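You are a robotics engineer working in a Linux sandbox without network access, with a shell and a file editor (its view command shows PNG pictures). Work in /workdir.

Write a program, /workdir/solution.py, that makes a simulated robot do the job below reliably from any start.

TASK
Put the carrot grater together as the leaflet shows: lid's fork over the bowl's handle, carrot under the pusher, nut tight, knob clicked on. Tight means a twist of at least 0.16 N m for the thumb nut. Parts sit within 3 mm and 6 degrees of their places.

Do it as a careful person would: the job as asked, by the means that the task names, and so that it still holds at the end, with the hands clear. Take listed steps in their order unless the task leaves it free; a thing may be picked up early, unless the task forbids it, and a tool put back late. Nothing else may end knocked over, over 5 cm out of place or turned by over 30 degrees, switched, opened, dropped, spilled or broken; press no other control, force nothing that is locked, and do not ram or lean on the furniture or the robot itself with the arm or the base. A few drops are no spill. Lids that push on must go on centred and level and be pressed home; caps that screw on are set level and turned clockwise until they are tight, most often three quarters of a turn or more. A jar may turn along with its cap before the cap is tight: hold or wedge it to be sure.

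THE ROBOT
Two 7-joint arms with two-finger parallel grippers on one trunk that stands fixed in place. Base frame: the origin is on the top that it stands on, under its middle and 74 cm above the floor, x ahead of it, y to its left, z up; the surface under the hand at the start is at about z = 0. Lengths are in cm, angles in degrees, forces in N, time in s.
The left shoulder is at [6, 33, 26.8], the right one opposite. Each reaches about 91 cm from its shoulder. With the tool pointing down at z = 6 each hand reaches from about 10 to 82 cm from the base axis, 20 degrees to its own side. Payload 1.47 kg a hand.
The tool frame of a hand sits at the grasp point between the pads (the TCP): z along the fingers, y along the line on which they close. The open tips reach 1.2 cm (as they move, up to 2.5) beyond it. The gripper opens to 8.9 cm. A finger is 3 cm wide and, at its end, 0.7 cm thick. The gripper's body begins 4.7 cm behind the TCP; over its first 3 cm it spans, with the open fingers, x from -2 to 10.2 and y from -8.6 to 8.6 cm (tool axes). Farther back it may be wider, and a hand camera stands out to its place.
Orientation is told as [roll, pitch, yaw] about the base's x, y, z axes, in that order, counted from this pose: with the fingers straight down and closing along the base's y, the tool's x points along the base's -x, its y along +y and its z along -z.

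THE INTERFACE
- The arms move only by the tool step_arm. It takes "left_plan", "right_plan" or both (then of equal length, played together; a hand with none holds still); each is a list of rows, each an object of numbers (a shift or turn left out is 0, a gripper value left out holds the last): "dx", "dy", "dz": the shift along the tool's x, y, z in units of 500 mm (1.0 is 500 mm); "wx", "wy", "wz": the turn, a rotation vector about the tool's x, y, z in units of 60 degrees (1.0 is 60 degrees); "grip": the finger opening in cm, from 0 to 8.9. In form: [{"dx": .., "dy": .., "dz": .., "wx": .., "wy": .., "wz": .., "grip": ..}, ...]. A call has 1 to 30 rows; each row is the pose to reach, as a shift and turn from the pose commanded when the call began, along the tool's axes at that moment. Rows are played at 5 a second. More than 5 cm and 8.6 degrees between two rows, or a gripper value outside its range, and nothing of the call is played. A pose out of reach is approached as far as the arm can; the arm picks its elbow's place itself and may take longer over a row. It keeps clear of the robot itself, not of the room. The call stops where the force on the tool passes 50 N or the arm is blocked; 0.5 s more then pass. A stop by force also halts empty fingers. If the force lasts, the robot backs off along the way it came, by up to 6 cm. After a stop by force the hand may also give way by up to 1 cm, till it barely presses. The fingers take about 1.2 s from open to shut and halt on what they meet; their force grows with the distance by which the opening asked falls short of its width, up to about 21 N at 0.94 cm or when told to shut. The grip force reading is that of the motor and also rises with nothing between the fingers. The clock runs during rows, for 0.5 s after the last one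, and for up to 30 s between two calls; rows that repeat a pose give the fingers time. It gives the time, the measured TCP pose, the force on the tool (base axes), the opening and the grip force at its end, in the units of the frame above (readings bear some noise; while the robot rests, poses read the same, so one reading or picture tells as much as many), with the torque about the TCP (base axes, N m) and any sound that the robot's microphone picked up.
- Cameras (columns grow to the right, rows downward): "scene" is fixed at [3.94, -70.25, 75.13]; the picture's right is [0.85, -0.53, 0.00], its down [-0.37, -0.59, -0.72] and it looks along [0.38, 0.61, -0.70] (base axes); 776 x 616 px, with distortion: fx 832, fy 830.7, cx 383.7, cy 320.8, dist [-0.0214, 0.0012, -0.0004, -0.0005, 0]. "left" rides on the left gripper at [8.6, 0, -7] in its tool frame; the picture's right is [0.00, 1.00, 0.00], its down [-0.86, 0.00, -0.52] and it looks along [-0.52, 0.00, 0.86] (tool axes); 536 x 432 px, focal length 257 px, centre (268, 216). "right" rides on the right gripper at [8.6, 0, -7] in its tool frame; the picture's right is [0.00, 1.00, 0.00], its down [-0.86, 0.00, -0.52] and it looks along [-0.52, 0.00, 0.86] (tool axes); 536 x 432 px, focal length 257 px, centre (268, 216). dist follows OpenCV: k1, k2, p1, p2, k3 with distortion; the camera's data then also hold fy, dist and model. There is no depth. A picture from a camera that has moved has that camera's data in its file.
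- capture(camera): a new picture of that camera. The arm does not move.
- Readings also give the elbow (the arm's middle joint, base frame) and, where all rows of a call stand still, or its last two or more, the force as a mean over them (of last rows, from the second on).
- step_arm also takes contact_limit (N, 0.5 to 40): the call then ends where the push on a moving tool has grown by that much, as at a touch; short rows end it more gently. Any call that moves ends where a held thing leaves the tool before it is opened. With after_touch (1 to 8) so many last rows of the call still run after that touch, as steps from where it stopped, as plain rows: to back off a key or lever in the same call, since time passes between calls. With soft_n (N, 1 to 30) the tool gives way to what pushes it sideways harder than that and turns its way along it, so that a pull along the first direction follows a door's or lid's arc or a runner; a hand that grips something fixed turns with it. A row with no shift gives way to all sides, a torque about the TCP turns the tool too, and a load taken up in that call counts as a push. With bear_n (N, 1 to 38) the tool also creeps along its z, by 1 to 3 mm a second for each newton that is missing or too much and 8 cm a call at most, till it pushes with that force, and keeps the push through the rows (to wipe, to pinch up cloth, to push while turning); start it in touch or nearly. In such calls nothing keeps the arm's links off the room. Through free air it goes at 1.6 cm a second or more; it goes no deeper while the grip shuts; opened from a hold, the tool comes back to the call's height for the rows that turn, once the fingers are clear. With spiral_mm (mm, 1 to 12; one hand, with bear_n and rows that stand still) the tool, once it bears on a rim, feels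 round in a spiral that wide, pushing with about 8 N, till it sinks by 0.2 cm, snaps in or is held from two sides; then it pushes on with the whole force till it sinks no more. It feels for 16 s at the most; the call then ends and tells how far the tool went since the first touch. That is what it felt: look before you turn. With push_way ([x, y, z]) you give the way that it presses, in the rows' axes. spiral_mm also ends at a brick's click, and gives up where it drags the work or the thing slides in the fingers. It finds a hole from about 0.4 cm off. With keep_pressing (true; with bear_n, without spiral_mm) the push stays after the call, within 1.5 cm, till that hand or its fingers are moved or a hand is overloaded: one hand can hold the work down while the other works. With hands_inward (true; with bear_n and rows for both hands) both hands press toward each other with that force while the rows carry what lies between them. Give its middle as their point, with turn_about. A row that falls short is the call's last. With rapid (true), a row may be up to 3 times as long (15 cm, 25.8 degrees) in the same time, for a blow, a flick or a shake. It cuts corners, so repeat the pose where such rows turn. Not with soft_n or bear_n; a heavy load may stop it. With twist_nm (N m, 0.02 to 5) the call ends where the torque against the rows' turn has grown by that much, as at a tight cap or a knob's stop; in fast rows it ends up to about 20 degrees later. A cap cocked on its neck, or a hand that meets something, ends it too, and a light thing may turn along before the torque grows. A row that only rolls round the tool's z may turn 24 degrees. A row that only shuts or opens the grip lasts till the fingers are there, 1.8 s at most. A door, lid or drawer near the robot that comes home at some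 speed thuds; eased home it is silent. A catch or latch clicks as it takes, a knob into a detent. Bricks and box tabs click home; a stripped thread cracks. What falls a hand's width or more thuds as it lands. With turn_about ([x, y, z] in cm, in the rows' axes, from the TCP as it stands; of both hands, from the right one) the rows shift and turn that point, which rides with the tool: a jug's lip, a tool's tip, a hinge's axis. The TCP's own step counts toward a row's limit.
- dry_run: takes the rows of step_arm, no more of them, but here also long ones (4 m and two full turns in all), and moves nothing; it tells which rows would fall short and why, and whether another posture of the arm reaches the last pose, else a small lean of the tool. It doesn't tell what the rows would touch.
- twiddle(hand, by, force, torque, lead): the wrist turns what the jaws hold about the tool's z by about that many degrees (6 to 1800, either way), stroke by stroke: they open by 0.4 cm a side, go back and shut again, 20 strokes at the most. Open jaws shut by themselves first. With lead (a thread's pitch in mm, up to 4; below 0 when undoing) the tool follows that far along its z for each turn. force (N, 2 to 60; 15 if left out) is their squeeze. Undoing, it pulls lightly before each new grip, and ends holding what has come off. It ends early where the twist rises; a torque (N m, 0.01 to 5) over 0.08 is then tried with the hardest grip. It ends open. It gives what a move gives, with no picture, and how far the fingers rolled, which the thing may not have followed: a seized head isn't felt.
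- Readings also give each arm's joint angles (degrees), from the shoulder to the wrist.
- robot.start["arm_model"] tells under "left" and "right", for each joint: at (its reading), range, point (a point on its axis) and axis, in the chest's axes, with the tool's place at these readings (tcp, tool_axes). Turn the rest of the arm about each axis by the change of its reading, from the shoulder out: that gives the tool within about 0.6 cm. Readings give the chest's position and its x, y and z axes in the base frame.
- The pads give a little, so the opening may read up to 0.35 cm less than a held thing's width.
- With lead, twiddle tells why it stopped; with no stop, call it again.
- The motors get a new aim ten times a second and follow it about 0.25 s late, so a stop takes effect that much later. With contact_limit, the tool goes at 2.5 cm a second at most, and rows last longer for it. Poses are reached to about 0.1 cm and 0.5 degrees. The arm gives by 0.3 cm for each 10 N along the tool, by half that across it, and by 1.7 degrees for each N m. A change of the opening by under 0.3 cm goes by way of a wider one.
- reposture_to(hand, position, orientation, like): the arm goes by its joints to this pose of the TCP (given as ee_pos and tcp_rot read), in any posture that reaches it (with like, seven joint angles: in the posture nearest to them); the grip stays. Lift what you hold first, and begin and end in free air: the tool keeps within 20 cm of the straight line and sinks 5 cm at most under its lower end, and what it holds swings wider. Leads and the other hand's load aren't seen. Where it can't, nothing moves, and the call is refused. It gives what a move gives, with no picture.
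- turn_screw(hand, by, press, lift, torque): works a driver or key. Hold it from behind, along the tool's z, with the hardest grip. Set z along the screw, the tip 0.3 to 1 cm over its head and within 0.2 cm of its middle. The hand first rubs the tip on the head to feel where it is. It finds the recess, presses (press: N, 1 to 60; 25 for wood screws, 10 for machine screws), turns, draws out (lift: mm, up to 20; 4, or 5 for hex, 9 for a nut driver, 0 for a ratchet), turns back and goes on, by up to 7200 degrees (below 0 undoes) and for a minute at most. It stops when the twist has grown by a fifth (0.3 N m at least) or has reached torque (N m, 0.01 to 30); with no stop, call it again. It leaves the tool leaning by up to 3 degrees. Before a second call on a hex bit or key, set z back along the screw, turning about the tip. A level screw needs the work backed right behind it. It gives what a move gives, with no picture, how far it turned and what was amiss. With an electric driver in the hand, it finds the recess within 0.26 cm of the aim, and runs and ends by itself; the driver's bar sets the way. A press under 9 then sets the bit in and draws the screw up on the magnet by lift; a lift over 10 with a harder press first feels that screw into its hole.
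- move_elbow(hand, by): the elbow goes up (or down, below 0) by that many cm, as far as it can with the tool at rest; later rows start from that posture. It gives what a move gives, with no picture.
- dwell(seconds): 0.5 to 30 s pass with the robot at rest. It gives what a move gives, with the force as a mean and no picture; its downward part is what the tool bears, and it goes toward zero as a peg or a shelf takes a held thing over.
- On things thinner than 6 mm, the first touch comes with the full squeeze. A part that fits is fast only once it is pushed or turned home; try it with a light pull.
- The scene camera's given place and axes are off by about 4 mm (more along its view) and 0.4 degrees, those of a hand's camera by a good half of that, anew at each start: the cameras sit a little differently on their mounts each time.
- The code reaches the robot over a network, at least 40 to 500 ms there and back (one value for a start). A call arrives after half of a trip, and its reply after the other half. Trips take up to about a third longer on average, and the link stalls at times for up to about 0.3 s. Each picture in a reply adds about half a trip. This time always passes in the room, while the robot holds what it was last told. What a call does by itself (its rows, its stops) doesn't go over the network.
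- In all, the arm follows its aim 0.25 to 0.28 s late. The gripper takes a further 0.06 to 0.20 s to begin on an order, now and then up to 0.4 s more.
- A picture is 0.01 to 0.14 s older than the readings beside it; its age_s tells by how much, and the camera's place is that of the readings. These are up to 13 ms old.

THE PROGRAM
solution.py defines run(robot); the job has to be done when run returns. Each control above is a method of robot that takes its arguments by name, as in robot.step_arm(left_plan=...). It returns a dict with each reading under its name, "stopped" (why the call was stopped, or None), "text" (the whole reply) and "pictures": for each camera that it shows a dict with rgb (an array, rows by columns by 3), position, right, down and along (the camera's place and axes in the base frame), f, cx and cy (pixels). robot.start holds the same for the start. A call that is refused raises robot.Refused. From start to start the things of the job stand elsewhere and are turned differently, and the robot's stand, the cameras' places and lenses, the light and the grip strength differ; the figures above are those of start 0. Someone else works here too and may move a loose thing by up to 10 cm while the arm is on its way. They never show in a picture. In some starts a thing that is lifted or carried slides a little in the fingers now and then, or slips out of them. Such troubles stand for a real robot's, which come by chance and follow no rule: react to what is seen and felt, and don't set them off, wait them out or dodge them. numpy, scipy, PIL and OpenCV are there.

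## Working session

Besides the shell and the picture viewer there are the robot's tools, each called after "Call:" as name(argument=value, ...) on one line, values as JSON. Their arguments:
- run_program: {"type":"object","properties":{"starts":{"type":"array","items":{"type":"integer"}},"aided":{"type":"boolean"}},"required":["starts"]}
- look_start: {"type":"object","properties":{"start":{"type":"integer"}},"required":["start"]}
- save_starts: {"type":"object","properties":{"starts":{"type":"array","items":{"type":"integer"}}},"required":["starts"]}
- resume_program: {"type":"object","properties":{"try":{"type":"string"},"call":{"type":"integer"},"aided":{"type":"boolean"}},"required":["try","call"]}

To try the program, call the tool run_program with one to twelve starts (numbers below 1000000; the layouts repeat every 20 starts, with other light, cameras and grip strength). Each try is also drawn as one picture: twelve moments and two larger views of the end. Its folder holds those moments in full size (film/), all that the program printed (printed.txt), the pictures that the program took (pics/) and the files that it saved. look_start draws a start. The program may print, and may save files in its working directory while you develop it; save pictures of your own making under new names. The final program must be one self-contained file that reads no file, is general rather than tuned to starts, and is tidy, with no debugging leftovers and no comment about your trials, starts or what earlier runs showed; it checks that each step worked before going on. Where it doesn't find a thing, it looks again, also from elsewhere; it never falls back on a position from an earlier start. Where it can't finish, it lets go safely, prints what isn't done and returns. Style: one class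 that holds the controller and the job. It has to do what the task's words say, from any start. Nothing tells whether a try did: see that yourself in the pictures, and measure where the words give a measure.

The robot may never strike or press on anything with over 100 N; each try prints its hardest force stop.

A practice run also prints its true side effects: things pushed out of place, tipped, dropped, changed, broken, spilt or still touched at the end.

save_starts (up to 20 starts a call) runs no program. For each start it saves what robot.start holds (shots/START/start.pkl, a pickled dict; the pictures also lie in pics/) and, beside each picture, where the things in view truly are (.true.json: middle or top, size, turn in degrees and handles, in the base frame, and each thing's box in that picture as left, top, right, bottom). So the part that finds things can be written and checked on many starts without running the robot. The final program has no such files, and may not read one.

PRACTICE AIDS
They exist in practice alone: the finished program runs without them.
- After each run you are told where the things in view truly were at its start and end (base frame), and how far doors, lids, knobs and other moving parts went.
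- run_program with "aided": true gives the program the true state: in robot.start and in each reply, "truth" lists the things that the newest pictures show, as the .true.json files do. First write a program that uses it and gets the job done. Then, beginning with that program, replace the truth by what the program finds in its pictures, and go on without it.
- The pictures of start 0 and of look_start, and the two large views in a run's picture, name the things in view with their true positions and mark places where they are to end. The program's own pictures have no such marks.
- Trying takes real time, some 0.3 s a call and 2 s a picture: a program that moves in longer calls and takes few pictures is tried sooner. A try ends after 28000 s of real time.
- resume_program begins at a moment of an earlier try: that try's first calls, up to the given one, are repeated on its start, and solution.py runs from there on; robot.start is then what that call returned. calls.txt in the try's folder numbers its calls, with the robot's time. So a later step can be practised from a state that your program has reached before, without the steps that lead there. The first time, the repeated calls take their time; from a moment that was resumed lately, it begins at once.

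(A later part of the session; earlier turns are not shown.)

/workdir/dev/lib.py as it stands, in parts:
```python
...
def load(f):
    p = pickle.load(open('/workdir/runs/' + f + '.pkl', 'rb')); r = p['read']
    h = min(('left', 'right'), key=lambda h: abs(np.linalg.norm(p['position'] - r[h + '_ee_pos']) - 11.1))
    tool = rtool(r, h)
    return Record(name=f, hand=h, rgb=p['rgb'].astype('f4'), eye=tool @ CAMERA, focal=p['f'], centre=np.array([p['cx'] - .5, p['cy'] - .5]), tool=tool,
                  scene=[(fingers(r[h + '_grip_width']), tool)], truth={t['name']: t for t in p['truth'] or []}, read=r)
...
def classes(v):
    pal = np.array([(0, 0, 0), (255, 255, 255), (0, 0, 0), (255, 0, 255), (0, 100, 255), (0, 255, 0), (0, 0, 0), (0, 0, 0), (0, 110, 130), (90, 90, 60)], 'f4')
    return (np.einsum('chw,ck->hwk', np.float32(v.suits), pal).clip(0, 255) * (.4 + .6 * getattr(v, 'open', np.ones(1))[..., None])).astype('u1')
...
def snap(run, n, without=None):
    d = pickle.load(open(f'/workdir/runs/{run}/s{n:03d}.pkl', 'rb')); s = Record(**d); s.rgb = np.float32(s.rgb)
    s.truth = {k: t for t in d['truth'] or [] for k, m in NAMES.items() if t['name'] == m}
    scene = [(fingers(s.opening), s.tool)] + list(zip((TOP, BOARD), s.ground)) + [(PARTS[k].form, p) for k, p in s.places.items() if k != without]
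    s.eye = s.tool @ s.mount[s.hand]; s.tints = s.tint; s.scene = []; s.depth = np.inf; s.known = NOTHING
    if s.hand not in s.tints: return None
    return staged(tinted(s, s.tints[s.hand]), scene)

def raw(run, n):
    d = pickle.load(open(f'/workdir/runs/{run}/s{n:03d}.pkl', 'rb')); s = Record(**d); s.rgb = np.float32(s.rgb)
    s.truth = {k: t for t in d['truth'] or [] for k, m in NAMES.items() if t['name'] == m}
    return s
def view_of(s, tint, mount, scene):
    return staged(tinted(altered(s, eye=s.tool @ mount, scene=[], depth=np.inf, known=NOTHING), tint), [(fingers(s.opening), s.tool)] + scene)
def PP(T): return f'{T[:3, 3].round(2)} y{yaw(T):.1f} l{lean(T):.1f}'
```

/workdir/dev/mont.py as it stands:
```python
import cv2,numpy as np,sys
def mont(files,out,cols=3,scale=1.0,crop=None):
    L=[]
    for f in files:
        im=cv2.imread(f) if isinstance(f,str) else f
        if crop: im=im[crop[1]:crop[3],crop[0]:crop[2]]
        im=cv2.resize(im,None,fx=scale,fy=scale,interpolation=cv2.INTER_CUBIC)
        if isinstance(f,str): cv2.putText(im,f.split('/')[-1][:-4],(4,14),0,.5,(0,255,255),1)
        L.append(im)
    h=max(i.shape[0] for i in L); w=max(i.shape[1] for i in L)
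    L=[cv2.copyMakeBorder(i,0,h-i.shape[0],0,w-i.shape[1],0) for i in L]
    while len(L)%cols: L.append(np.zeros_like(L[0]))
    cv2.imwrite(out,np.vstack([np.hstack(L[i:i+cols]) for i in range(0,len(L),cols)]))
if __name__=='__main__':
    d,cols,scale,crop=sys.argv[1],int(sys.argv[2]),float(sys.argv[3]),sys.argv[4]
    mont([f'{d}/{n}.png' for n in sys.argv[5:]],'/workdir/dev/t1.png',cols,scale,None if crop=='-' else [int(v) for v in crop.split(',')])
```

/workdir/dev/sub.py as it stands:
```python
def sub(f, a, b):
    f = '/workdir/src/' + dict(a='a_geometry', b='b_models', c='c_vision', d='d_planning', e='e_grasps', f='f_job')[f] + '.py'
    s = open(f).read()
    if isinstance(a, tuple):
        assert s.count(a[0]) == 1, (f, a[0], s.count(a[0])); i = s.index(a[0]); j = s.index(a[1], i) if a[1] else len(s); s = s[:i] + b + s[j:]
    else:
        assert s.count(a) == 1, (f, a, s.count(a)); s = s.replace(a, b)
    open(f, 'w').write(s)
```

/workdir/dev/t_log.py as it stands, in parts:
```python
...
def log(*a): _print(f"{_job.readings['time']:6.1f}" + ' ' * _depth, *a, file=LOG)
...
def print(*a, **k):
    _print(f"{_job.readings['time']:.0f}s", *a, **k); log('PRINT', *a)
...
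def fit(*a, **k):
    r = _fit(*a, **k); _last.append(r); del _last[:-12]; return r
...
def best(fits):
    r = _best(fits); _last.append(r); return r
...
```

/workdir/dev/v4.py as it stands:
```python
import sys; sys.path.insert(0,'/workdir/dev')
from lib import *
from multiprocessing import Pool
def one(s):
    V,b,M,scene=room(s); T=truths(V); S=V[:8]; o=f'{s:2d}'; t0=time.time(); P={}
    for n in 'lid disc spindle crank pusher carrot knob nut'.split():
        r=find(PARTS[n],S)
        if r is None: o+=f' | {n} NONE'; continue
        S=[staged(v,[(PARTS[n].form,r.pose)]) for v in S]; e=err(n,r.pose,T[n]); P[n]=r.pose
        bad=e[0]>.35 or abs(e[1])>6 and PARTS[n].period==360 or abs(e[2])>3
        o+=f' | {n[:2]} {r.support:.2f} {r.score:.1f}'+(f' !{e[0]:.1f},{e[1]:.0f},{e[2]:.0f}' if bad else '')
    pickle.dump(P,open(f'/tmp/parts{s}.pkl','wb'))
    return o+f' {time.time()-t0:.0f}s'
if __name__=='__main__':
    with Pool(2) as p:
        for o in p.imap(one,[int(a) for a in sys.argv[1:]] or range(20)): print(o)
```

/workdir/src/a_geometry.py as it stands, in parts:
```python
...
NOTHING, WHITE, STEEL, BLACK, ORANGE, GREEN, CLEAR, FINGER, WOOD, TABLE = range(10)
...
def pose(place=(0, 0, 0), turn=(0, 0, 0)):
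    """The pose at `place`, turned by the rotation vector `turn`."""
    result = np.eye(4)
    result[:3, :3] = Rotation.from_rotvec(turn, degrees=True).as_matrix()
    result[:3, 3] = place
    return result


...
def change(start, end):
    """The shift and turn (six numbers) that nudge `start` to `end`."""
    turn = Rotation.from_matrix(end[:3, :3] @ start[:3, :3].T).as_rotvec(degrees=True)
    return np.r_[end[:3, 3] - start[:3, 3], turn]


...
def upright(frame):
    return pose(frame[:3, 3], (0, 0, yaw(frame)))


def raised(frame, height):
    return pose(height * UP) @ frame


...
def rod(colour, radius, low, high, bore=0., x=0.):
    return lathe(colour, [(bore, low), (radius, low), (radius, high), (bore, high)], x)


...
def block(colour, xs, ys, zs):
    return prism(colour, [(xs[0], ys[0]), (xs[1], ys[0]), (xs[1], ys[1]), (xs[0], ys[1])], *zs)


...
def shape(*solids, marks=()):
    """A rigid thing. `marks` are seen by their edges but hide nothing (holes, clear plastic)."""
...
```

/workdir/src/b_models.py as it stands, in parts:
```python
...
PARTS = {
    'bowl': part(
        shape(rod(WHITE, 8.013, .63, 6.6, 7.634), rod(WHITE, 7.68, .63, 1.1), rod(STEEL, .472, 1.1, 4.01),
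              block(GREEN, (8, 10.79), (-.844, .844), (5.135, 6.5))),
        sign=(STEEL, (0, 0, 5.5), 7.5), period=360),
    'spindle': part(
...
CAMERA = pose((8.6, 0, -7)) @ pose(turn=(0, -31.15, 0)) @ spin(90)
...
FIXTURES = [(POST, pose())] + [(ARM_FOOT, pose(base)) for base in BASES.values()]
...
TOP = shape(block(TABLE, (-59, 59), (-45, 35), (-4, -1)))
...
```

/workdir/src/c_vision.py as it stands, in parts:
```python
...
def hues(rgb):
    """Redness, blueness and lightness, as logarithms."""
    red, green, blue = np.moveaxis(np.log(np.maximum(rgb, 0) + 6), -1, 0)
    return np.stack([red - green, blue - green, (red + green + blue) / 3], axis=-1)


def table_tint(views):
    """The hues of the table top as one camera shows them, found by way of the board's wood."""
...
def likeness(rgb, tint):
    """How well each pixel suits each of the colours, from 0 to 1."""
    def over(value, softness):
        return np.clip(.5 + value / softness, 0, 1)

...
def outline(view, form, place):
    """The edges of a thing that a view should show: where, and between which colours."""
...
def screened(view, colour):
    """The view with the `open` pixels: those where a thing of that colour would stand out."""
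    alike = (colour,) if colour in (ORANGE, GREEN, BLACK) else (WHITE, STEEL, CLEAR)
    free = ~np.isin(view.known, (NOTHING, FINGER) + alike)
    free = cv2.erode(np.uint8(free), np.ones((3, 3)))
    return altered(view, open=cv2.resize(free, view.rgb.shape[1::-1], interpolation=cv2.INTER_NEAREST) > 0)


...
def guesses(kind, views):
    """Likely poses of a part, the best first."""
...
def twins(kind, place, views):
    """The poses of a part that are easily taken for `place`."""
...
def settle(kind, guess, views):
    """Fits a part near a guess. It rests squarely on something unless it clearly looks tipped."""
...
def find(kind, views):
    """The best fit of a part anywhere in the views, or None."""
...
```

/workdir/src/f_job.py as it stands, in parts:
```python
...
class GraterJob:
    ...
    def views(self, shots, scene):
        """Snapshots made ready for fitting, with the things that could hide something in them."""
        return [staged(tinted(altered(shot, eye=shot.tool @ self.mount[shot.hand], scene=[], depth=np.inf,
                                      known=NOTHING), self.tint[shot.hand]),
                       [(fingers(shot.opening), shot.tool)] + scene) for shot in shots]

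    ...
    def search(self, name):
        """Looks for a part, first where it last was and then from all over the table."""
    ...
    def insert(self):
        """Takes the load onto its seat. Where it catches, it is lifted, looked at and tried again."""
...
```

```bash
cd /workdir && export OMP_NUM_THREADS=1 OPENBLAS_NUM_THREADS=1 && time python3 dev/v4.py 2>&1 | tail -22
```

```text
 0 | li 0.64 1.0 | di 0.75 1.2 | sp 0.64 1.1 | cr 0.51 0.9 | pu 0.71 1.1 | ca 0.37 0.8 | kn 0.64 1.1 | nu 0.74 1.2 26s
 1 | li 0.57 1.0 | di 0.75 1.2 | sp 0.63 1.1 | cr 0.60 1.0 | pu 0.57 1.0 | ca 0.58 0.9 | kn 0.65 1.1 | nu 0.60 1.0 43s
 2 | li 0.58 0.9 | di 0.87 1.3 | sp 0.60 1.0 | cr 0.62 1.0 | pu 0.68 1.1 | ca 0.78 1.1 | kn 0.75 1.2 | nu 0.71 1.1 29s
 3 | li 0.55 0.9 | di 0.74 1.2 | sp 0.65 1.0 | cr 0.51 0.8 | pu 0.63 1.0 | ca 0.34 0.7 | kn 0.60 1.0 | nu 0.59 1.0 27s
 4 | li 0.56 0.9 | di 0.71 1.2 | sp 0.69 1.1 | cr 0.64 1.0 | pu 0.70 1.1 | ca 0.62 1.0 | kn 0.69 1.1 | nu 0.67 1.1 29s
 5 | li 0.65 1.0 | di 0.80 1.2 | sp 0.67 1.1 | cr 0.64 1.0 | pu 0.77 1.2 | ca 0.65 1.0 | kn 0.61 1.0 | nu 0.76 1.2 43s
 6 | li 0.52 0.9 | di 0.81 1.3 | sp 0.56 1.0 | cr 0.54 0.9 | pu 0.68 1.1 | ca 0.75 1.2 | kn 0.64 1.1 | nu 0.68 1.1 27s
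 7 | li 0.66 1.1 | di 0.74 1.2 | sp 0.69 1.1 | cr 0.63 1.0 | pu 0.83 1.3 | ca 0.46 0.9 | kn 0.46 0.9 | nu 0.67 1.1 28s
 8 | li 0.62 1.0 | di 0.77 1.2 | sp 0.71 1.1 | cr 0.63 1.0 | pu 0.74 1.1 | ca 0.74 1.1 | kn 0.67 1.1 | nu 0.64 1.1 36s
 9 | li 0.58 0.9 | di 0.78 1.2 | sp 0.65 1.1 | cr 0.47 0.8 | pu 0.68 1.1 | ca 0.57 0.9 | kn 0.68 1.1 | nu 0.61 0.9 25s
10 | li 0.66 1.1 | di 0.81 1.2 | sp 0.72 1.2 | cr 0.74 1.1 | pu 0.62 1.0 | ca 0.51 1.0 | kn 0.81 1.2 | nu 0.63 1.1 29s
11 | li 0.65 1.0 | di 0.77 1.2 | sp 0.60 1.0 | cr 0.64 1.0 | pu 0.63 1.0 | ca 0.80 1.2 | kn 0.64 1.1 | nu 0.70 1.1 27s
12 | li 0.57 0.9 | di 0.79 1.2 | sp 0.68 1.1 | cr 0.70 1.1 | pu 0.69 1.1 | ca 0.78 1.2 | kn 0.62 1.1 | nu 0.73 1.2 26s
13 | li 0.64 1.0 | di 0.84 1.3 | sp 0.69 1.1 | cr 0.70 1.1 | pu 0.70 1.1 | ca 0.41 0.8 | kn 0.68 1.1 | nu 0.63 1.0 22s
14 | li 0.59 1.0 | di 0.71 1.2 | sp 0.69 1.1 | cr 0.62 1.0 | pu 0.76 1.2 | ca 0.64 1.1 | kn 0.78 1.2 | nu 0.62 1.1 24s
15 | li 0.71 1.1 | di 0.81 1.3 | sp 0.73 1.1 | cr 0.62 1.0 | pu 0.79 1.2 | ca 0.53 0.8 | kn 0.68 1.1 | nu 0.73 1.2 31s
16 | li 0.68 1.1 | di 0.75 1.2 | sp 0.59 1.0 | cr 0.52 0.9 | pu 0.65 1.0 | ca 0.79 1.2 | kn 0.72 1.2 | nu 0.68 1.1 33s
17 | li 0.56 0.9 | di 0.81 1.3 | sp 0.67 1.1 | cr 0.59 1.0 | pu 0.73 1.2 | ca 0.62 1.0 | kn 0.78 1.2 | nu 0.62 1.0 26s
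18 | li 0.61 1.0 | di 0.77 1.2 | sp 0.74 1.2 | cr 0.59 0.9 | pu 0.67 1.1 | ca 0.72 1.2 | kn 0.69 1.1 | nu 0.67 1.1 24s
19 | li 0.72 1.1 | di 0.80 1.3 | sp 0.64 1.1 | cr 0.60 1.0 | pu 0.58 1.0 | ca 0.67 1.1 | kn 0.74 1.2 | nu 0.69 1.1 23s
real	5m25.489s
user	10m22.394s
sys	0m1.555s
```

```bash
cd /workdir && export OMP_NUM_THREADS=1 OPENBLAS_NUM_THREADS=1 && sed -n 255,260p runs/033_start20/log.txt | cut -c1-200; cat > /tmp/a.py <<'E'
import sys; sys.path.insert(0,'/workdir/dev')
from lib import *
import re
L=open('/workdir/runs/033_start20/log.txt').read().split('\n')
n=int(re.search(r'#(\d+)',L[257]).group(1))
v=snap('033_start20',n,'carrot'); k=PARTS['carrot']
r=settle(k,v.places['carrot'],[v]); print(r.support,r.score)
e=outline(v,k.form,r.pose)
for i in range(0,len(e.points),8):
    for sd in (0,1):
        p=e.pixels[i]+(sd*2-1)*3*e.normals[i]; c=cv2.GaussianBlur(v.rgb,(0,0),.7)[int(p[1]+.5),int(p[0]+.5)]
        print(e.pixels[i].round(),e.sides[i,sd],c.round(),(hues(c)-v.tint).round(2),round(float(likeness(c,v.tint)[e.sides[i,sd]]),2),end=' | ')
    print()
cv2.imwrite('/tmp/a.png',np.hstack([v.rgb[...,::-1].astype('u1'),classes(v)]))
E
python3 /tmp/a.py
```

```text
 707.1    locate carrot <1> = True 
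 707.1   search  = True 
 707.1   plan carrot = plan(right [ 17.02 -26.59   3.19] h-2 t22 -> [ 36.93 -20.96   4.19] h-32 t22 spare 2.2 cost 4.0 DETOUR) 
 730.4   #68 right [ 17.1  -26.59   8.28] h-2 t22 TRUE [17.2, -26.6, 1.3] y88.0 t88
 730.4   settle rec [ 19.01 -26.66   1.19] y178.0 l87.6 <1> = fit([ 19.14 -26.65   1.17] y177.7 l87.6 s0.25 e131 sc0.58) 
 730.4 PRINT Trouble: the carrot is not where it was.
0.2480158132190286 0.5803052888800861
[267. 139.] 4 [41. 17.  5.] [ 0.78 -0.6  -1.84] 1.0 | [267. 139.] 9 [27. 24. 16.] [ 0.15 -0.19 -1.65] 0.0 | 
[291. 151.] 4 [70. 30.  9.] [ 0.83 -0.73 -1.43] 1.0 | [291. 151.] 9 [51. 42. 30.] [ 0.24 -0.16 -1.15] 0.0 | 
[278. 169.] 4 [87. 36. 11.] [ 0.86 -0.78 -1.27] 1.0 | [278. 169.] 4 [89. 39. 15.] [ 0.81 -0.65 -1.17] 1.0 | 
[247. 163.] 4 [86. 36. 10.] [ 0.85 -0.83 -1.3 ] 1.0 | [247. 163.] 4 [88. 46. 26.] [ 0.67 -0.37 -0.99] 1.0 | 
[250. 144.] 4 [48. 20.  6.] [ 0.82 -0.63 -1.73] 1.0 | [250. 144.] 9 [36. 31. 22.] [ 0.2  -0.18 -1.42] 0.0 | 
[285. 214.] 4 [97. 46. 21.] [ 0.75 -0.55 -1.02] 1.0 | [285. 214.] 9 [71. 76. 66.] [ 0.01 -0.01 -0.64] 1.0 | 
[260. 220.] 4 [118.  57.  31.] [ 0.74 -0.44 -0.79] 1.0 | [260. 220.] 9 [82. 86. 75.] [ 0.03 -0.02 -0.51] 1.0 | 
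[292. 157.] 4 [81. 35. 12.] [ 0.82 -0.71 -1.29] 1.0 | [292. 157.] 9 [49. 40. 28.] [ 0.25 -0.18 -1.2 ] 0.0 | 
[291. 180.] 4 [96. 49. 26.] [ 0.68 -0.44 -0.94] 1.0 | [291. 180.] 9 [52. 46. 36.] [ 0.18 -0.11 -1.07] 0.0 | 
[290. 199.] 4 [92. 48. 28.] [ 0.65 -0.36 -0.94] 1.0 | [290. 199.] 9 [72. 75. 64.] [ 0.03 -0.04 -0.65] 0.67 | 
[243. 171.] 9 [50. 46. 36.] [ 0.14 -0.1  -1.07] 0.0 | [243. 171.] 4 [89. 45. 24.] [ 0.68 -0.43 -1.02] 1.0 | 
[244. 192.] 9 [61. 61. 51.] [ 0.06 -0.06 -0.83] 0.0 | [244. 192.] 4 [96. 48. 28.] [ 0.69 -0.36 -0.93] 1.0 | 
```

View /tmp/a.png

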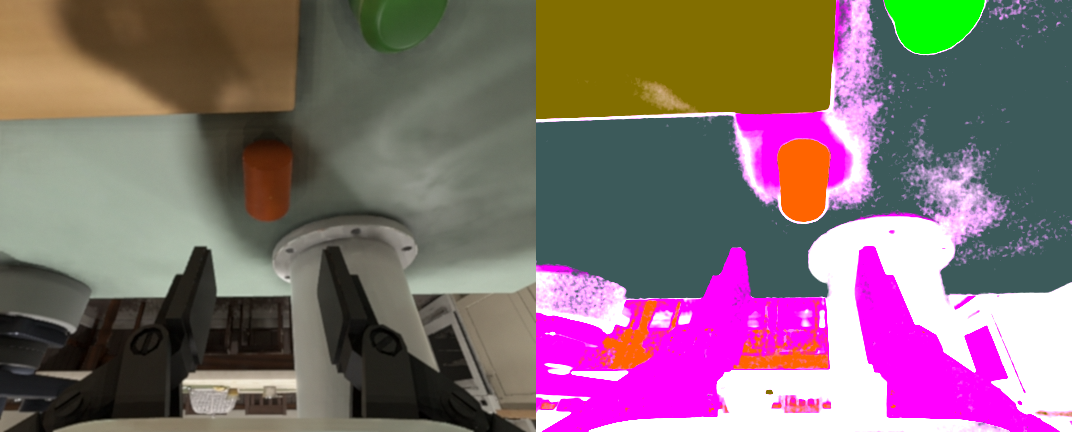

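```bash
cd /workdir && export OMP_NUM_THREADS=1 OPENBLAS_NUM_THREADS=1 && cat > /tmp/e.py <<'E'
import sys; sys.path.insert(0,'/workdir/dev')
from sub import sub
sub('c',"""    pale = grey * over(light + .85, .2)
    return np.stack([np.ones_like(grey), pale, grey, dark, orange, green, grey, dark, wood, table])""",
"""    pale, shade = grey * over(light + .85, .2), grey * over(-.55 - light, .3)
    return np.stack([np.ones_like(grey), pale, grey, dark, orange, green, grey, dark, wood + shade, table + shade])""")
sub('b',"""        shape(rod(WHITE, 8.013, .63, 6.6, 7.634), rod(WHITE, 7.68, .63, 1.1), rod(STEEL, .472, 1.1, 4.01),
              block(GREEN, (8, 10.79), (-.844, .844), (5.135, 6.5))),""",
"""        shape(rod(WHITE, 8.013, .56, 6.53, 7.634), rod(WHITE, 7.68, .56, 1.03), rod(STEEL, .472, 1.03, 3.94),
              block(GREEN, (8, 10.79), (-.844, .844), (5.065, 6.43))),""")
E
python3 /tmp/e.py; python3 /tmp/a.py | head -1; grep -n "calibrate\|locate bowl\|settle" runs/033_start21/log.txt | head; sed -n 1,22p runs/033_start21/log.txt | cut -c1-200
```

```text
0.5609817820209294 0.8945717760113139
6:  26.6  locate bowl <4> = False 
9:  38.1   locate bowl <1> = True 
15:  61.9  calibrate right <4> = None [ 0.12  0.08 -0.52 -0.2  -0.09  0.03] [39.18  2.99  0.97] y149.4 l0.0
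24: 112.2  calibrate left <4> = None [ 0.23 -0.18 -0.16 -0.12  0.14  0.12] [39.2   3.    0.94] y150.4 l0.0
176: 466.2   settle rec [51.18 11.02  0.98] y90.4 l0.0 <1> = fit([51.19 11.    0.95] y95.5 l0.0 s0.63 e211 sc0.95) 
179: 474.0   settle rec [51.19 11.    0.95] y95.5 l0.0 <1> = fit([51.13 10.98  0.95] y92.9 l0.0 s0.61 e356 sc0.86) 
205: 538.8     settle rec [74.17 -3.18  0.12] y30.0 l0.0 <1> = fit([73.14 -2.05  0.94] y53.0 l0.0 s0.10 e127 sc0.27) 
206: 538.8     settle rec [69.31  7.52  0.48] y8.9 l0.0 <1> = fit([69.29  7.47  0.82] y83.1 l8.1 s0.15 e249 sc0.35) 
209: 543.9     settle rec [68.41 20.75  0.49] y21.1 l0.0 <1> = fit([68.76 20.88 -0.06] y18.4 l0.0 s0.13 e287 sc0.39) 
210: 543.9     settle rec [73.69 15.56  0.  ] y53.0 l0.0 <1> = fit([73.75 15.53 -0.06] y71.4 l0.0 s0.11 e290 sc0.34) 
   0.0 > survey 
  16.8  #1 right [38.57 -6.26 26.55] h20 t-31
  19.3  #2 right [23.31 -6.89 26.11] h30 t-10
  23.3  #3 right [ 41.31 -34.98  26.65] h0 t-31
  26.6  #4 right [ 29.96 -45.64  24.72] h-20 t0
  26.6  locate bowl <4> = False 
  26.6  > search bowl
  38.1   #5 right [38.63 -6.24 26.48] h20 t-31
  38.1   locate bowl <1> = True 
  38.1  search  = True 
  45.1   #6 right [38.87  3.64 19.97] h-53 t-10
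  50.1   #7 right [35.85  1.96 20.04] h17 t-31
  57.0   #8 right [39.79  5.23 20.06] h77 t10
  61.9   #9 right [39.94  2.66 20.01] h147 t-10
  61.9  calibrate right <4> = None [ 0.12  0.08 -0.52 -0.2  -0.09  0.03] [39.18  2.99  0.97] y149.4 l0.0
  78.5  #10 left [44.25 35.05 26.59] h0 t-31
  81.9  #11 left [47.17 10.31 26.45] h-40 t-31
  84.8  #12 left [27.35  4.84 26.09] h-30 t-10
  88.8  #13 left [32.51 34.86 24.56] h-0 t0
  96.8   #14 left [39.69  3.58 20.1 ] h-142 t-10
 101.8   #15 left [38.09  6.55 20.04] h-72 t-31
 107.2   #16 left [41.31  2.61 19.95] h-12 t10
```

```bash
cd /workdir && export OMP_NUM_THREADS=1 OPENBLAS_NUM_THREADS=1 && cat > /tmp/a.py <<'E'
import sys; sys.path.insert(0,'/workdir/dev')
from lib import *
k=PARTS['bowl']
ims=[]
for run in sys.argv[1:]:
    S=[raw(run,n) for n in (1,2,3,4)]; tint=table_tint(S)
    V=[view_of(s,tint,CAMERA,[(TOP, pose((40, 0, 2), (0, 0, -90)))]+FIXTURES) for s in S]
    r=find(k,V); print(run,PP(r.pose),round(r.support,2),round(r.score,2),[s.truth.get('bowl',{}).get('centre') for s in S][0])
    if len(sys.argv)==2:
        W=[screened(v,k.sign[0]) for v in V]
        for g in guesses(k,W)[:6]: print(PP(g))
        cv2.imwrite('/tmp/a.png',np.vstack([np.hstack([v.rgb[...,::-1].astype('u1'),classes(v)]) for v in W[:2]]))
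E
python3 /tmp/a.py 033_start21
```

```text
033_start21 [39.19  3.2   0.82] y-89.3 l0.0 0.32 0.72 [39.2, 1.6, 4.3]
[40.17  3.01  1.  ] y-100.0 l0.0
[61.15 -9.21  1.  ] y-20.0 l0.0
[61.11 -7.72  1.  ] y-20.0 l0.0
[37.39  2.19  1.  ] y-80.0 l0.0
[54.84 33.48  1.  ] y170.0 l0.0
[38.61 27.57  1.  ] y-170.0 l0.0
```

View /tmp/a.png

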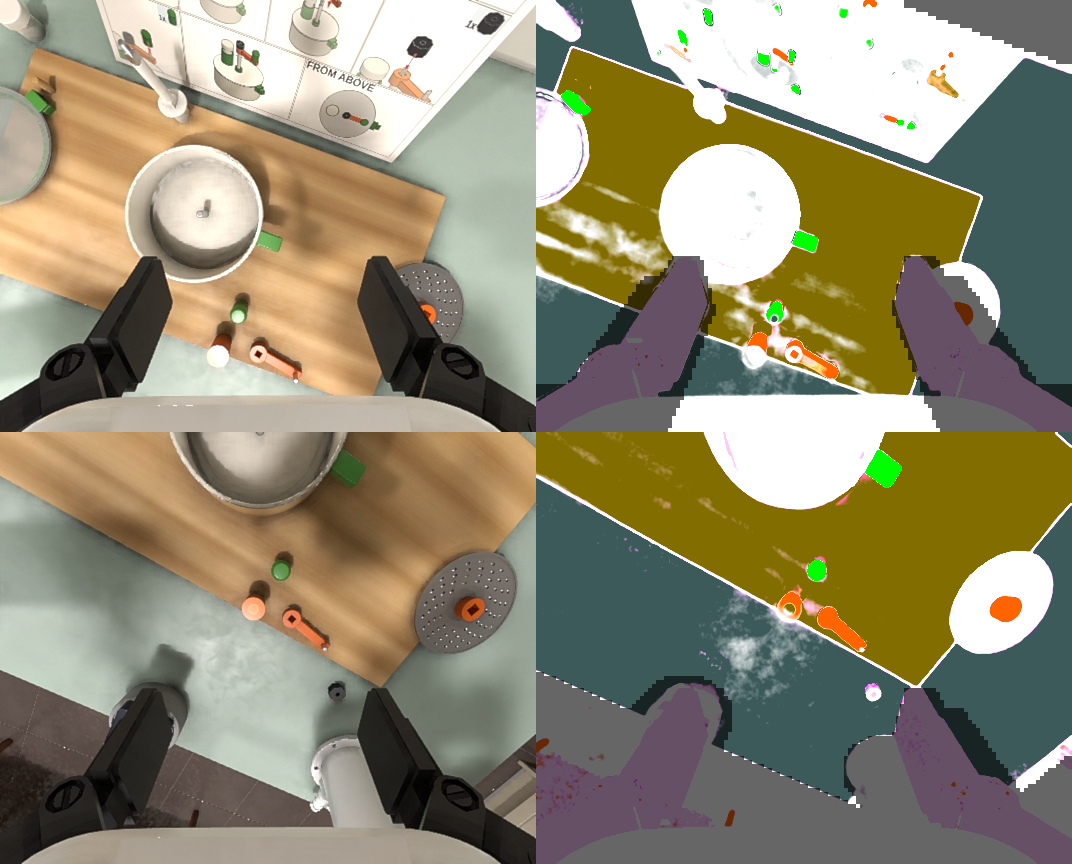

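```bash
cd /workdir && export OMP_NUM_THREADS=1 OPENBLAS_NUM_THREADS=1 && cat > /tmp/e.py <<'E'
import sys; sys.path.insert(0,'/workdir/dev')
from sub import sub
sub('a',"FINGER, WOOD, TABLE = range(10)","FINGER, GROUND = range(9)")
sub('c',"green, grey, dark, wood + shade, table + shade])","green, grey, dark, wood + table + shade])")
sub('b',"TOP = shape(block(TABLE,","TOP = shape(block(GROUND,")
sub('b',"BOARD = shape(block(WOOD,","BOARD = shape(block(GROUND,")
sub('b',"PEG = shape(block(WOOD,","PEG = shape(block(GROUND,")
sub('f',"""        result = fit(PARTS['bowl'].form, upright(raised(bowl, 1 - bowl[2, 3])), self.views(shots, []),
                     (1, 1, .02, .001, .001, 5), 14, play=.3)
""","""        kind, views = PARTS['bowl'], [screened(view, STEEL) for view in self.views(shots, self.ground)]
        result = best(fit(kind.form, guess, views, (1, 1, .02, .001, .001, 5), 14, play=.3)
                      for guess in twins(kind, upright(raised(bowl, 1 - bowl[2, 3])), views))
""")
E
python3 /tmp/e.py; sed -i 's/(0, 110, 130), (90, 90, 60)\]/(90, 90, 60)]/' dev/lib.py; python3 /tmp/a.py 033_start{20,21,23,24,25,26,27,28,32,34,36,39}
```

```text
033_start20 [39.21  3.05  0.98] y-90.0 l0.0 0.68 1.08 [39.2, 1.6, 4.3]
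033_start21 [39.23  3.19  0.68] y-89.7 l0.0 0.54 0.94 [39.2, 1.6, 4.3]
033_start23 [39.12 -1.97  1.02] y-89.2 l0.0 0.62 1.02 [39.2, -3.4, 4.3]
033_start24 [39.24  3.01  1.05] y-90.3 l0.0 0.71 1.1 [39.2, 1.6, 4.3]
033_start25 [ 39.11 -16.8    1.16] y-89.9 l0.0 0.7 1.08 [39.2, -18.4, 4.3]
033_start26 [39.21 -7.22  1.5 ] y-89.2 l1.0 0.63 1.02 [39.2, -8.4, 4.3]
033_start27 [ 39.28 -17.28   0.87] y-90.0 l0.0 0.68 1.05 [39.2, -18.4, 4.3]
033_start28 [34.35  2.96  0.95] y-90.1 l0.0 0.71 1.12 [34.2, 1.6, 4.3]
033_start32 [39.41 -1.68  0.77] y-90.2 l0.0 0.53 0.92 [39.2, -3.4, 4.3]
033_start34 [39.1   8.21  1.11] y-90.0 l0.0 0.72 1.1 [39.2, 6.6, 4.3]
033_start36 [34.03 -1.98  1.42] y-89.5 l0.5 0.68 1.07 [34.2, -3.4, 4.3]
033_start39 [39.38 -7.1   0.91] y-90.3 l0.0 0.75 1.14 [39.2, -8.4, 4.3]
```

```bash
cd /workdir && export OMP_NUM_THREADS=1 OPENBLAS_NUM_THREADS=1 && cat > /tmp/a.py <<'E'
import sys,re; sys.path.insert(0,'/workdir/dev')
from lib import *
from multiprocessing import Pool
k=PARTS['bowl']
def one(run):
    S=[]
    for n in range(1,12):
        s=raw(run,n)
        if s.hand!='right': break
        S.append(s)
    tint=table_tint(S[:4]); b=S[-1].places['bowl']; o=run
    for g in ([],[(TOP, pose((40, 0, 2), (0, 0, -90)))]):
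        V=[screened(view_of(s,tint,CAMERA,g),STEEL) for s in S]
        r=best(fit(k.form,t,V,(1, 1, .02, .001, .001, 5), 14, play=.3) for t in twins(k,upright(raised(b,1-b[2,3])),V))
        f=fit(k.form,r.pose,V,(1,1,1,.001,.001,5),6,play=.3)
        o+=f' | {PP(r.pose)} s{r.support:.2f} {change(pose(),r.remount).round(2)} free z {f.pose[2,3]:.2f}'
    return o
with Pool(2) as p:
    for o in p.imap(one,sys.argv[1:]): print(o)
E
python3 /tmp/a.py 033_start{20,21,23,24,25,26,27,28,32,34,36,39}
```

```text
033_start20 | [39.17  3.01  0.98] y-89.9 l0.0 s0.75 [-0.03 -0.11 -0.03 -0.24  0.13 -0.09] free z 0.97 | [39.17  3.01  0.98] y-89.9 l0.0 s0.71 [-0.03 -0.12 -0.03 -0.24  0.12 -0.09] free z 0.97
033_start21 | [39.18  3.    1.02] y149.8 l0.0 s0.70 [ 0.1   0.17 -0.48 -0.05  0.12  0.12] free z 1.03 | [39.18  3.    1.02] y-89.9 l0.0 s0.76 [ 0.08  0.17 -0.49 -0.06  0.16  0.13] free z 1.03
033_start23 | [39.18 -1.99  0.98] y-89.9 l0.0 s0.76 [-0.06 -0.07  0.09 -0.12  0.09  0.25] free z 0.97 | [39.18 -1.99  0.97] y-89.9 l0.0 s0.72 [-0.06 -0.08  0.1  -0.13  0.09  0.24] free z 0.97
033_start24 | [39.19  2.99  0.93] y-90.0 l0.0 s0.77 [-0.18 -0.13  0.   -0.29  0.36 -0.01] free z 0.89 | [39.19  3.    0.93] y-90.0 l0.0 s0.75 [-0.17 -0.1   0.02 -0.21  0.32 -0.02] free z 0.89
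033_start25 | [ 39.19 -16.97   0.99] y-89.9 l0.0 s0.76 [ 0.09 -0.04  0.17 -0.01  0.17 -0.06] free z 0.98 | [ 39.19 -16.97   0.99] y-89.9 l0.0 s0.75 [ 0.1  -0.04  0.17 -0.    0.17 -0.06] free z 0.98
033_start26 | [39.19 -6.97  1.  ] y-90.0 l0.0 s0.78 [-0.26 -0.3   0.44 -0.32  0.09 -0.02] free z 1.00 | [39.19 -6.97  1.  ] y-90.0 l0.0 s0.75 [-0.26 -0.31  0.44 -0.33  0.09 -0.02] free z 1.01
033_start27 | [ 39.2  -16.97   0.99] y-89.9 l0.0 s0.75 [-0.15  0.07 -0.2   0.05 -0.21 -0.23] free z 0.98 | [ 39.2  -16.97   0.99] y-89.9 l0.0 s0.73 [-0.15  0.07 -0.19  0.06 -0.22 -0.22] free z 0.98
033_start28 | [34.18  3.01  0.99] y-89.9 l0.0 s0.74 [-0.25  0.04 -0.08 -0.15  0.25 -0.07] free z 0.98 | [34.18  3.01  0.99] y-89.9 l0.0 s0.72 [-0.25  0.04 -0.08 -0.15  0.25 -0.07] free z 0.98
033_start32 | [39.19 -1.98  0.98] y-90.0 l0.0 s0.77 [ 0.05  0.22 -0.35 -0.09  0.39 -0.15] free z 0.98 | [39.19 -1.98  0.98] y-90.0 l0.0 s0.73 [ 0.05  0.21 -0.35 -0.1   0.39 -0.15] free z 0.97
033_start34 | [39.17  8.02  0.99] y-90.1 l0.0 s0.77 [ 0.01 -0.17  0.09 -0.29  0.3   0.03] free z 0.99 | [39.17  8.02  0.99] y-90.0 l0.0 s0.76 [ 0.01 -0.17  0.09 -0.28  0.3   0.02] free z 0.99
033_start36 | [34.18 -1.97  0.94] y-89.8 l0.0 s0.81 [ 0.03 -0.1   0.38  0.15  0.1   0.01] free z 0.92 | [34.18 -1.97  0.94] y-89.8 l0.0 s0.77 [ 0.03 -0.1   0.39  0.15  0.1   0.01] free z 0.92
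033_start39 | [39.17 -6.98  1.07] y-89.9 l0.0 s0.77 [-0.27  0.06 -0.2  -0.19  0.21 -0.14] free z 1.09 | [39.17 -6.98  1.06] y-89.9 l0.0 s0.74 [-0.27  0.06 -0.2  -0.19  0.2  -0.14] free z 1.09
```

```bash
cd /workdir && for r in runs/033_start*; do echo $r $(grep -h "touches" $r/printed.txt); done; python3 - <<'E'
import pickle,glob
for f in sorted(glob.glob('/workdir/shots/*/start.pkl'))[:20]:
    d=pickle.load(open(f,'rb')); print(f.split('/')[-2],[(k,round(p['f'],1),p['cx'],p['cy'],'dist' in p) for k,p in d['pictures'].items() if k!='scene'],end='; ')
E
grep -n "TRIAL\|wiggle" runs/035_start26/log.txt | tail -24 | cut -c1-170
```

```text
runs/033_start20 touches {'spindle': 1, 'disc': 1, 'lid': 1} real 1426
runs/033_start21 touches {'spindle': 1} real 1034
runs/033_start23 touches {'spindle': 1, 'disc': 19, 'lid': 1, 'carrot': 1, 'crank': 1, 'nut': 1, 'knob': 1} real 2166
runs/033_start24 touches {'spindle': 1, 'disc': 2, 'lid': 1, 'crank': 1, 'nut': 1, 'knob': 1} real 1949
runs/033_start25 touches {'spindle': 1, 'disc': 1, 'lid': 1, 'crank': 86, 'nut': 1, 'knob': 1} real 3341
runs/033_start26 touches {'spindle': 2, 'disc': 5, 'lid': 1, 'pusher': 1, 'crank': 2, 'nut': 1, 'knob': 1} real 1903
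runs/033_start27 touches {'spindle': 1, 'disc': 1, 'lid': 1, 'carrot': 1, 'pusher': 1, 'crank': 27, 'nut': 2, 'knob': 1} real 2327
runs/033_start28 touches {'spindle': 2, 'disc': 8, 'lid': 1, 'pusher': 1, 'crank': 2, 'nut': 1, 'knob': 1} real 2107
runs/033_start32 touches {} real 713
runs/033_start34 touches {'spindle': 1, 'disc': 10, 'lid': 1, 'pusher': 1, 'crank': 1, 'nut': 1, 'knob': 1} real 2351
runs/033_start36 touches {'spindle': 1, 'disc': 4, 'lid': 1, 'pusher': 1, 'crank': 2, 'nut': 2, 'knob': 21} real 2792
runs/033_start39 touches {} real 1332
0 [('right', 257.3, 268.0, 216.0, False), ('left', 257.3, 268.0, 216.0, False)]; 1 [('right', 257.3, 268.0, 216.0, False), ('left', 257.3, 268.0, 216.0, False)]; 10 [('right', 257.3, 268.0, 216.0, False), ('left', 257.3, 268.0, 216.0, False)]; 11 [('right', 257.3, 268.0, 216.0, False), ('left', 257.3, 268.0, 216.0, False)]; 12 [('right', 257.3, 268.0, 216.0, False), ('left', 257.3, 268.0, 216.0, False)]; 13 [('right', 257.3, 268.0, 216.0, False), ('left', 257.3, 268.0, 216.0, False)]; 14 [('right', 257.3, 268.0, 216.0, False), ('left', 257.3, 268.0, 216.0, False)]; 15 [('right', 257.3, 268.0, 216.0, False), ('left', 257.3, 268.0, 216.0, False)]; 16 [('right', 257.3, 268.0, 216.0, False), ('left', 257.3, 268.0, 216.0, False)]; 17 [('right', 257.3, 268.0, 216.0, False), ('left', 257.3, 268.0, 216.0, False)]; 18 [('right', 257.3, 268.0, 216.0, False), ('left', 257.3, 268.0, 216.0, False)]; 19 [('right', 257.3, 268.0, 216.0, False), ('left', 257.3, 268.0, 216.0, False)]; 2 [('right', 257.3, 268.0, 216.0, False), ('left', 257.3, 268.0, 216.0, False)]; 3 [('right', 257.3, 268.0, 216.0, False), ('left', 257.3, 268.0, 216.0, False)]; 4 [('right', 257.3, 268.0, 216.0, False), ('left', 257.3, 268.0, 216.0, False)]; 5 [('right', 257.3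, 268.0, 216.0, False), ('left', 257.3, 268.0, 216.0, False)]; 6 [('right', 257.3, 268.0, 216.0, False), ('left', 257.3, 268.0, 216.0, False)]; 7 [('right', 257.3, 268.0, 216.0, False), ('left', 257.3, 268.0, 216.0, False)]; 8 [('right', 257.3, 268.0, 216.0, False), ('left', 257.3, 268.0, 216.0, False)]; 9 [('right', 257.3, 268.0, 216.0, False), ('left', 257.3, 268.0, 216.0, False)]; 536:1171.7  TRIAL [-0.06 -0.02  0.  ] 5.2 H [ 0.06 -0.    1.62] [5.0, -2.6, 1.0]
537:1178.4  wiggle 3 0.15 12 {} H [0.09 0.04 1.29] F [3.0, -4.2, 2.2] T [-0.12, -0.15, 0.0] None 6.7s
538:1185.1  wiggle 3 0.15 12 {} H [0.01 0.08 1.3 ] F [2.5, -3.5, 3.2] T [-0.07, -0.14, 0.02] None 6.7s
542:1188.6  TRIAL [-0.03 -0.02  0.  ] 7.4 H [-0.06  0.05  1.46] [2.2, -1.7, 1.2]
543:1195.3  wiggle 2 0.25 12 {} H [-0.1  -0.01  1.26] F [2.6, -2.8, 3.2] T [-0.06, -0.07, -0.02] None 6.7s
544:1202.0  wiggle 2 0.25 12 {} H [-0.14 -0.01  1.27] F [1.0, -2.3, 1.7] T [-0.07, -0.07, -0.02] None 6.7s
548:1206.0  TRIAL [ 0.06 -0.01  0.  ] -8.9 H [-0.09  0.    1.52] [3.4, -2.1, -0.3]
549:1212.7  wiggle 2 0.08 12 {} H [-0.08  0.01  1.31] F [1.1, -0.9, 0.0] T [-0.06, -0.04, 0.02] None 6.7s
550:1219.3  wiggle 2 0.08 12 {} H [-0.12  0.01  1.31] F [1.4, -1.2, 0.2] T [-0.11, -0.07, -0.03] None 6.6s
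554:1223.0  TRIAL [0.02 0.02 0.  ] 6.2 H [-0.01 -0.05  1.55] [2.9, -2.8, 1.4]
555:1229.6  wiggle 2 0.15 10 {} H [-0.01  0.01  1.27] F [2.0, -3.7, 2.7] T [-0.06, -0.09, 0.02] None 6.6s
556:1236.3  wiggle 2 0.15 10 {} H [-0.04  0.02  1.26] F [1.7, -2.5, 2.3] T [-0.05, -0.1, -0.04] None 6.7s
560:1239.7  TRIAL [0.04 0.08 0.  ] -5.9 H [-0.02  0.04  1.55] [2.8, -4.0, 1.0]
561:1246.5  wiggle 1 0.2 12 {} H [-0.02  0.07  1.3 ] F [3.2, -5.5, 2.1] T [-0.1, -0.07, 0.0] None 6.8s
562:1253.2  wiggle 1 0.2 12 {} H [-0.02  0.08  1.3 ] F [2.1, -3.1, 0.2] T [-0.07, -0.06, 0.01] None 6.7s
566:1256.9  TRIAL [-0.01  0.02  0.  ] 7.4 H [-0.04  0.05  1.57] [3.0, -4.5, 0.4]
567:1263.6  wiggle 3 0.15 12 {} H [0.03 0.19 1.29] F [4.2, -3.1, 3.0] T [-0.11, -0.09, -0.03] None 6.7s
568:1270.3  wiggle 3 0.15 12 {} H [-0.03  0.15  1.24] F [2.0, -3.0, 3.0] T [-0.09, -0.07, 0.01] None 6.7s
572:1274.3  TRIAL [-0.   -0.12  0.  ] -7.9 H [-0.17  0.01  1.5 ] [2.3, -1.7, 0.9]
573:1281.0  wiggle 2 0.25 12 {} H [-0.14  0.04  1.29] F [1.3, -2.4, 2.8] T [-0.06, -0.07, 0.0] None 6.7s
574:1287.8  wiggle 2 0.25 12 {} H [-0.17  0.03  1.31] F [1.4, -2.6, 3.5] T [-0.06, -0.07, -0.01] None 6.8s
578:1291.7  TRIAL [-0.04  0.02  0.  ] 5.3 H [-0.08  0.    1.5 ] [3.0, -3.0, -0.8]
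579:1298.4  wiggle 2 0.08 12 {} H [-0.02  0.1   1.28] F [2.7, -2.6, 3.0] T [-0.07, -0.06, -0.01] None 6.7s
580:1305.2  wiggle 2 0.08 12 {} H [-0.1   0.07  1.27] F [2.6, -2.8, 1.6] T [-0.09, -0.07, 0.01] None 6.8s
```

```bash
cd /workdir && grep -h "PRINT" runs/03[0-5]_start*/log.txt -H | sed -E 's/runs\/(.*)\/log.txt: */\1 /; s/ +PRINT Trouble://' | awk '{r=$1; $1=""; if (r!=l) {printf "\n%s:", r; n=0}; l=r; if (n++<9) printf "%s |", $0}' | cut -c1-600
```

```text
030_start1: 552.6 PRINT the lid did not go in; trying again | 788.2 PRINT the lid did not go in; trying again | 1026.0 PRINT the lid did not go in; trying again | 1230.1 PRINT the lid did not go in; trying again | 1460.9 PRINT the lid did not go in; trying again | 1667.7 PRINT the lid did not go in; trying again | 1667.7 PRINT Not done: the lid could not be put in | 1667.7 PRINT touches {'spindle': 1, 'disc': 4, 'lid': 154} real 4158 |
030_start15: 264.9 PRINT the disc slipped out of the fingers; trying again | 684.2 PRINT the left hand found no way; trying again | 733.2 PRINT the left hand found no way; trying again | 780.7 PRINT the left hand found no way; trying again | 829.2 PRINT the left hand found no way; trying again | 876.1 PRINT the left hand found no way; trying again | 923.2 PRINT the left hand found no way; trying again | 923.2 PRINT Not done: the crank could not be put in | 923.2 PRINT touches {'spindle': 1, 'disc': 3, 'lid': 1, 'pusher': 4} real 1776 |
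030_start4: 451.1 PRINT Not done: row 4 steps farther than a row can; nothing moved | 451.1 PRINT touches {'spindle': 1, 'disc': 9} real 939 |
030_start5: 660.8 PRINT the fingers did not get round the nut; trying again | 1153.2 PRINT Not done: the left hand found no way | 1153.2 PRINT touches {'spindle': 1, 'disc': 4, 'lid': 1, 'pusher': 1, 'crank': 1, 'nut': 1} real 2991 |
033_start20: 441.1 the carrot is not where it was. | 491.5 the carrot is not where it was. | 542.7 the carrot is not where it was. | 590.2 the carrot is not where it was. | 639.7 the carrot is not where it was. | 686.1 the carrot is not where it was. | 730.4 the carrot is not where it was. | 771.8 the carrot is not where it was. | 779.3 PRINT Not done: put the carrot in, put the pusher in, put the crank in, put the nut in, tighten the nut, put the knob in, point the crank along the handle. |
033_start21: 613.6 the disc is nowhere to be seen. | 619.8 PRINT Not done: put the disc in, put the lid in, put the carrot in, put the pusher in, put the crank in, put the nut in, tighten the nut, put the knob in, point the crank along the handle. |
033_start23: 338.0 row 1 steps farther than a row can; nothing moved. | 359.6 the disc slipped out of the fingers. | 1230.5 PRINT The grater is put together. |
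033_start24: 231.0 the disc is not where it was. | 1011.4 PRINT The grater is put together. |
033_start25: 621.8 the crank did not go in. | 798.7 the crank did not go in. | 972.5 the crank did not go in. | 1162.3 the crank did not go in. | 1346.6 the nut is not where it was. | 1391.4 the hand did not settle over the nut. | 1405.2 the nut is not where it was. | 1786.7 PRINT The grater is put together. |
033_start26: 1002.2 PRINT The grater is put together. |
033_start27: 752.4 the crank did not go in. | 1263.3 PRINT The grater is put together. |
033_start28: 1098.0 PRINT The grater is put together. |
033_start32: 187.6 the spindle slipped out of the fingers. | 377.1 the spindle is nowhere to be seen. | 384.2 PRINT Not done: put the spindle in, put the disc in, put the lid in, put the carrot in, put the pusher in, put the crank in, put the nut in, tighten the nut, put the knob in, point the crank along the handle. |
033_start34: 278.4 the bowl is not where it was. | 362.4 the disc slipped out of the fingers. | 415.0 the disc is not where it was. | 518.1 the bowl is not where it was. | 591.6 the disc is not where it was. | 1395.1 PRINT The grater is put together. |
033_start36: 699.8 the crank slipped out of the fingers. | 728.4 the crank slipped out of the fingers. | 1126.7 the knob slipped out of the fingers. | 1188.6 the knob is not where it was. | 1333.5 the knob did not go in. | 1418.6 the knob slipped out of the fingers. | 1549.8 PRINT The grater is put together. |
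033_start39: 157.8 no grasp takes the spindle to its place. | 240.7 no grasp takes the spindle to its place. | 289.4 no grasp takes the spindle to its place. | 341.9 no grasp takes the spindle to its place. | 389.6 no grasp takes the spindle to its place. | 443.9 no grasp takes the spindle to its place. | 497.9 no grasp takes the spindle to its place. | 553.7 no grasp takes the spindle to its place. | 553.7 PRINT Not done: put the spindle in, put the disc in, put the lid in, put the carrot in, put the pusher in, put the crank in, put the nut in, tighten the nut, put the knob in, point the cran
035_start22: 616.0 the pusher slipped out of the fingers. | 1049.1 stop. | 1064.0 PRINT Not done: put the nut in, tighten the nut, put the knob in, point the crank along the handle. |
035_start25: 891.5 the crank did not go in. | 1174.9 stop. | 1184.8 PRINT Not done: put the nut in, tighten the nut, put the knob in, point the crank along the handle. |
035_start26: 820.6 the crank did not go in. | 1016.0 the crank did not go in. | 1062.9 the crank is not where it was. | 1449.6 the crank did not go in. | 1579.4 the spindle is not where it was. | 1652.3 the spindle is not where it was. | 1726.2 the spindle is not where it was. | 1802.1 the spindle is not where it was. | 1831.4 PRINT Not done: put the crank in, put the nut in, tighten the nut, put the knob in, point the crank along the handle. |
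035_start28: 250.2 the disc slipped out of the fingers. | 572.7 the crank slipped out of the fingers. | 767.4 stop. | 779.1 PRINT Not done: put the nut in, tighten the nut, put the knob in, point the crank along the handle. |
```

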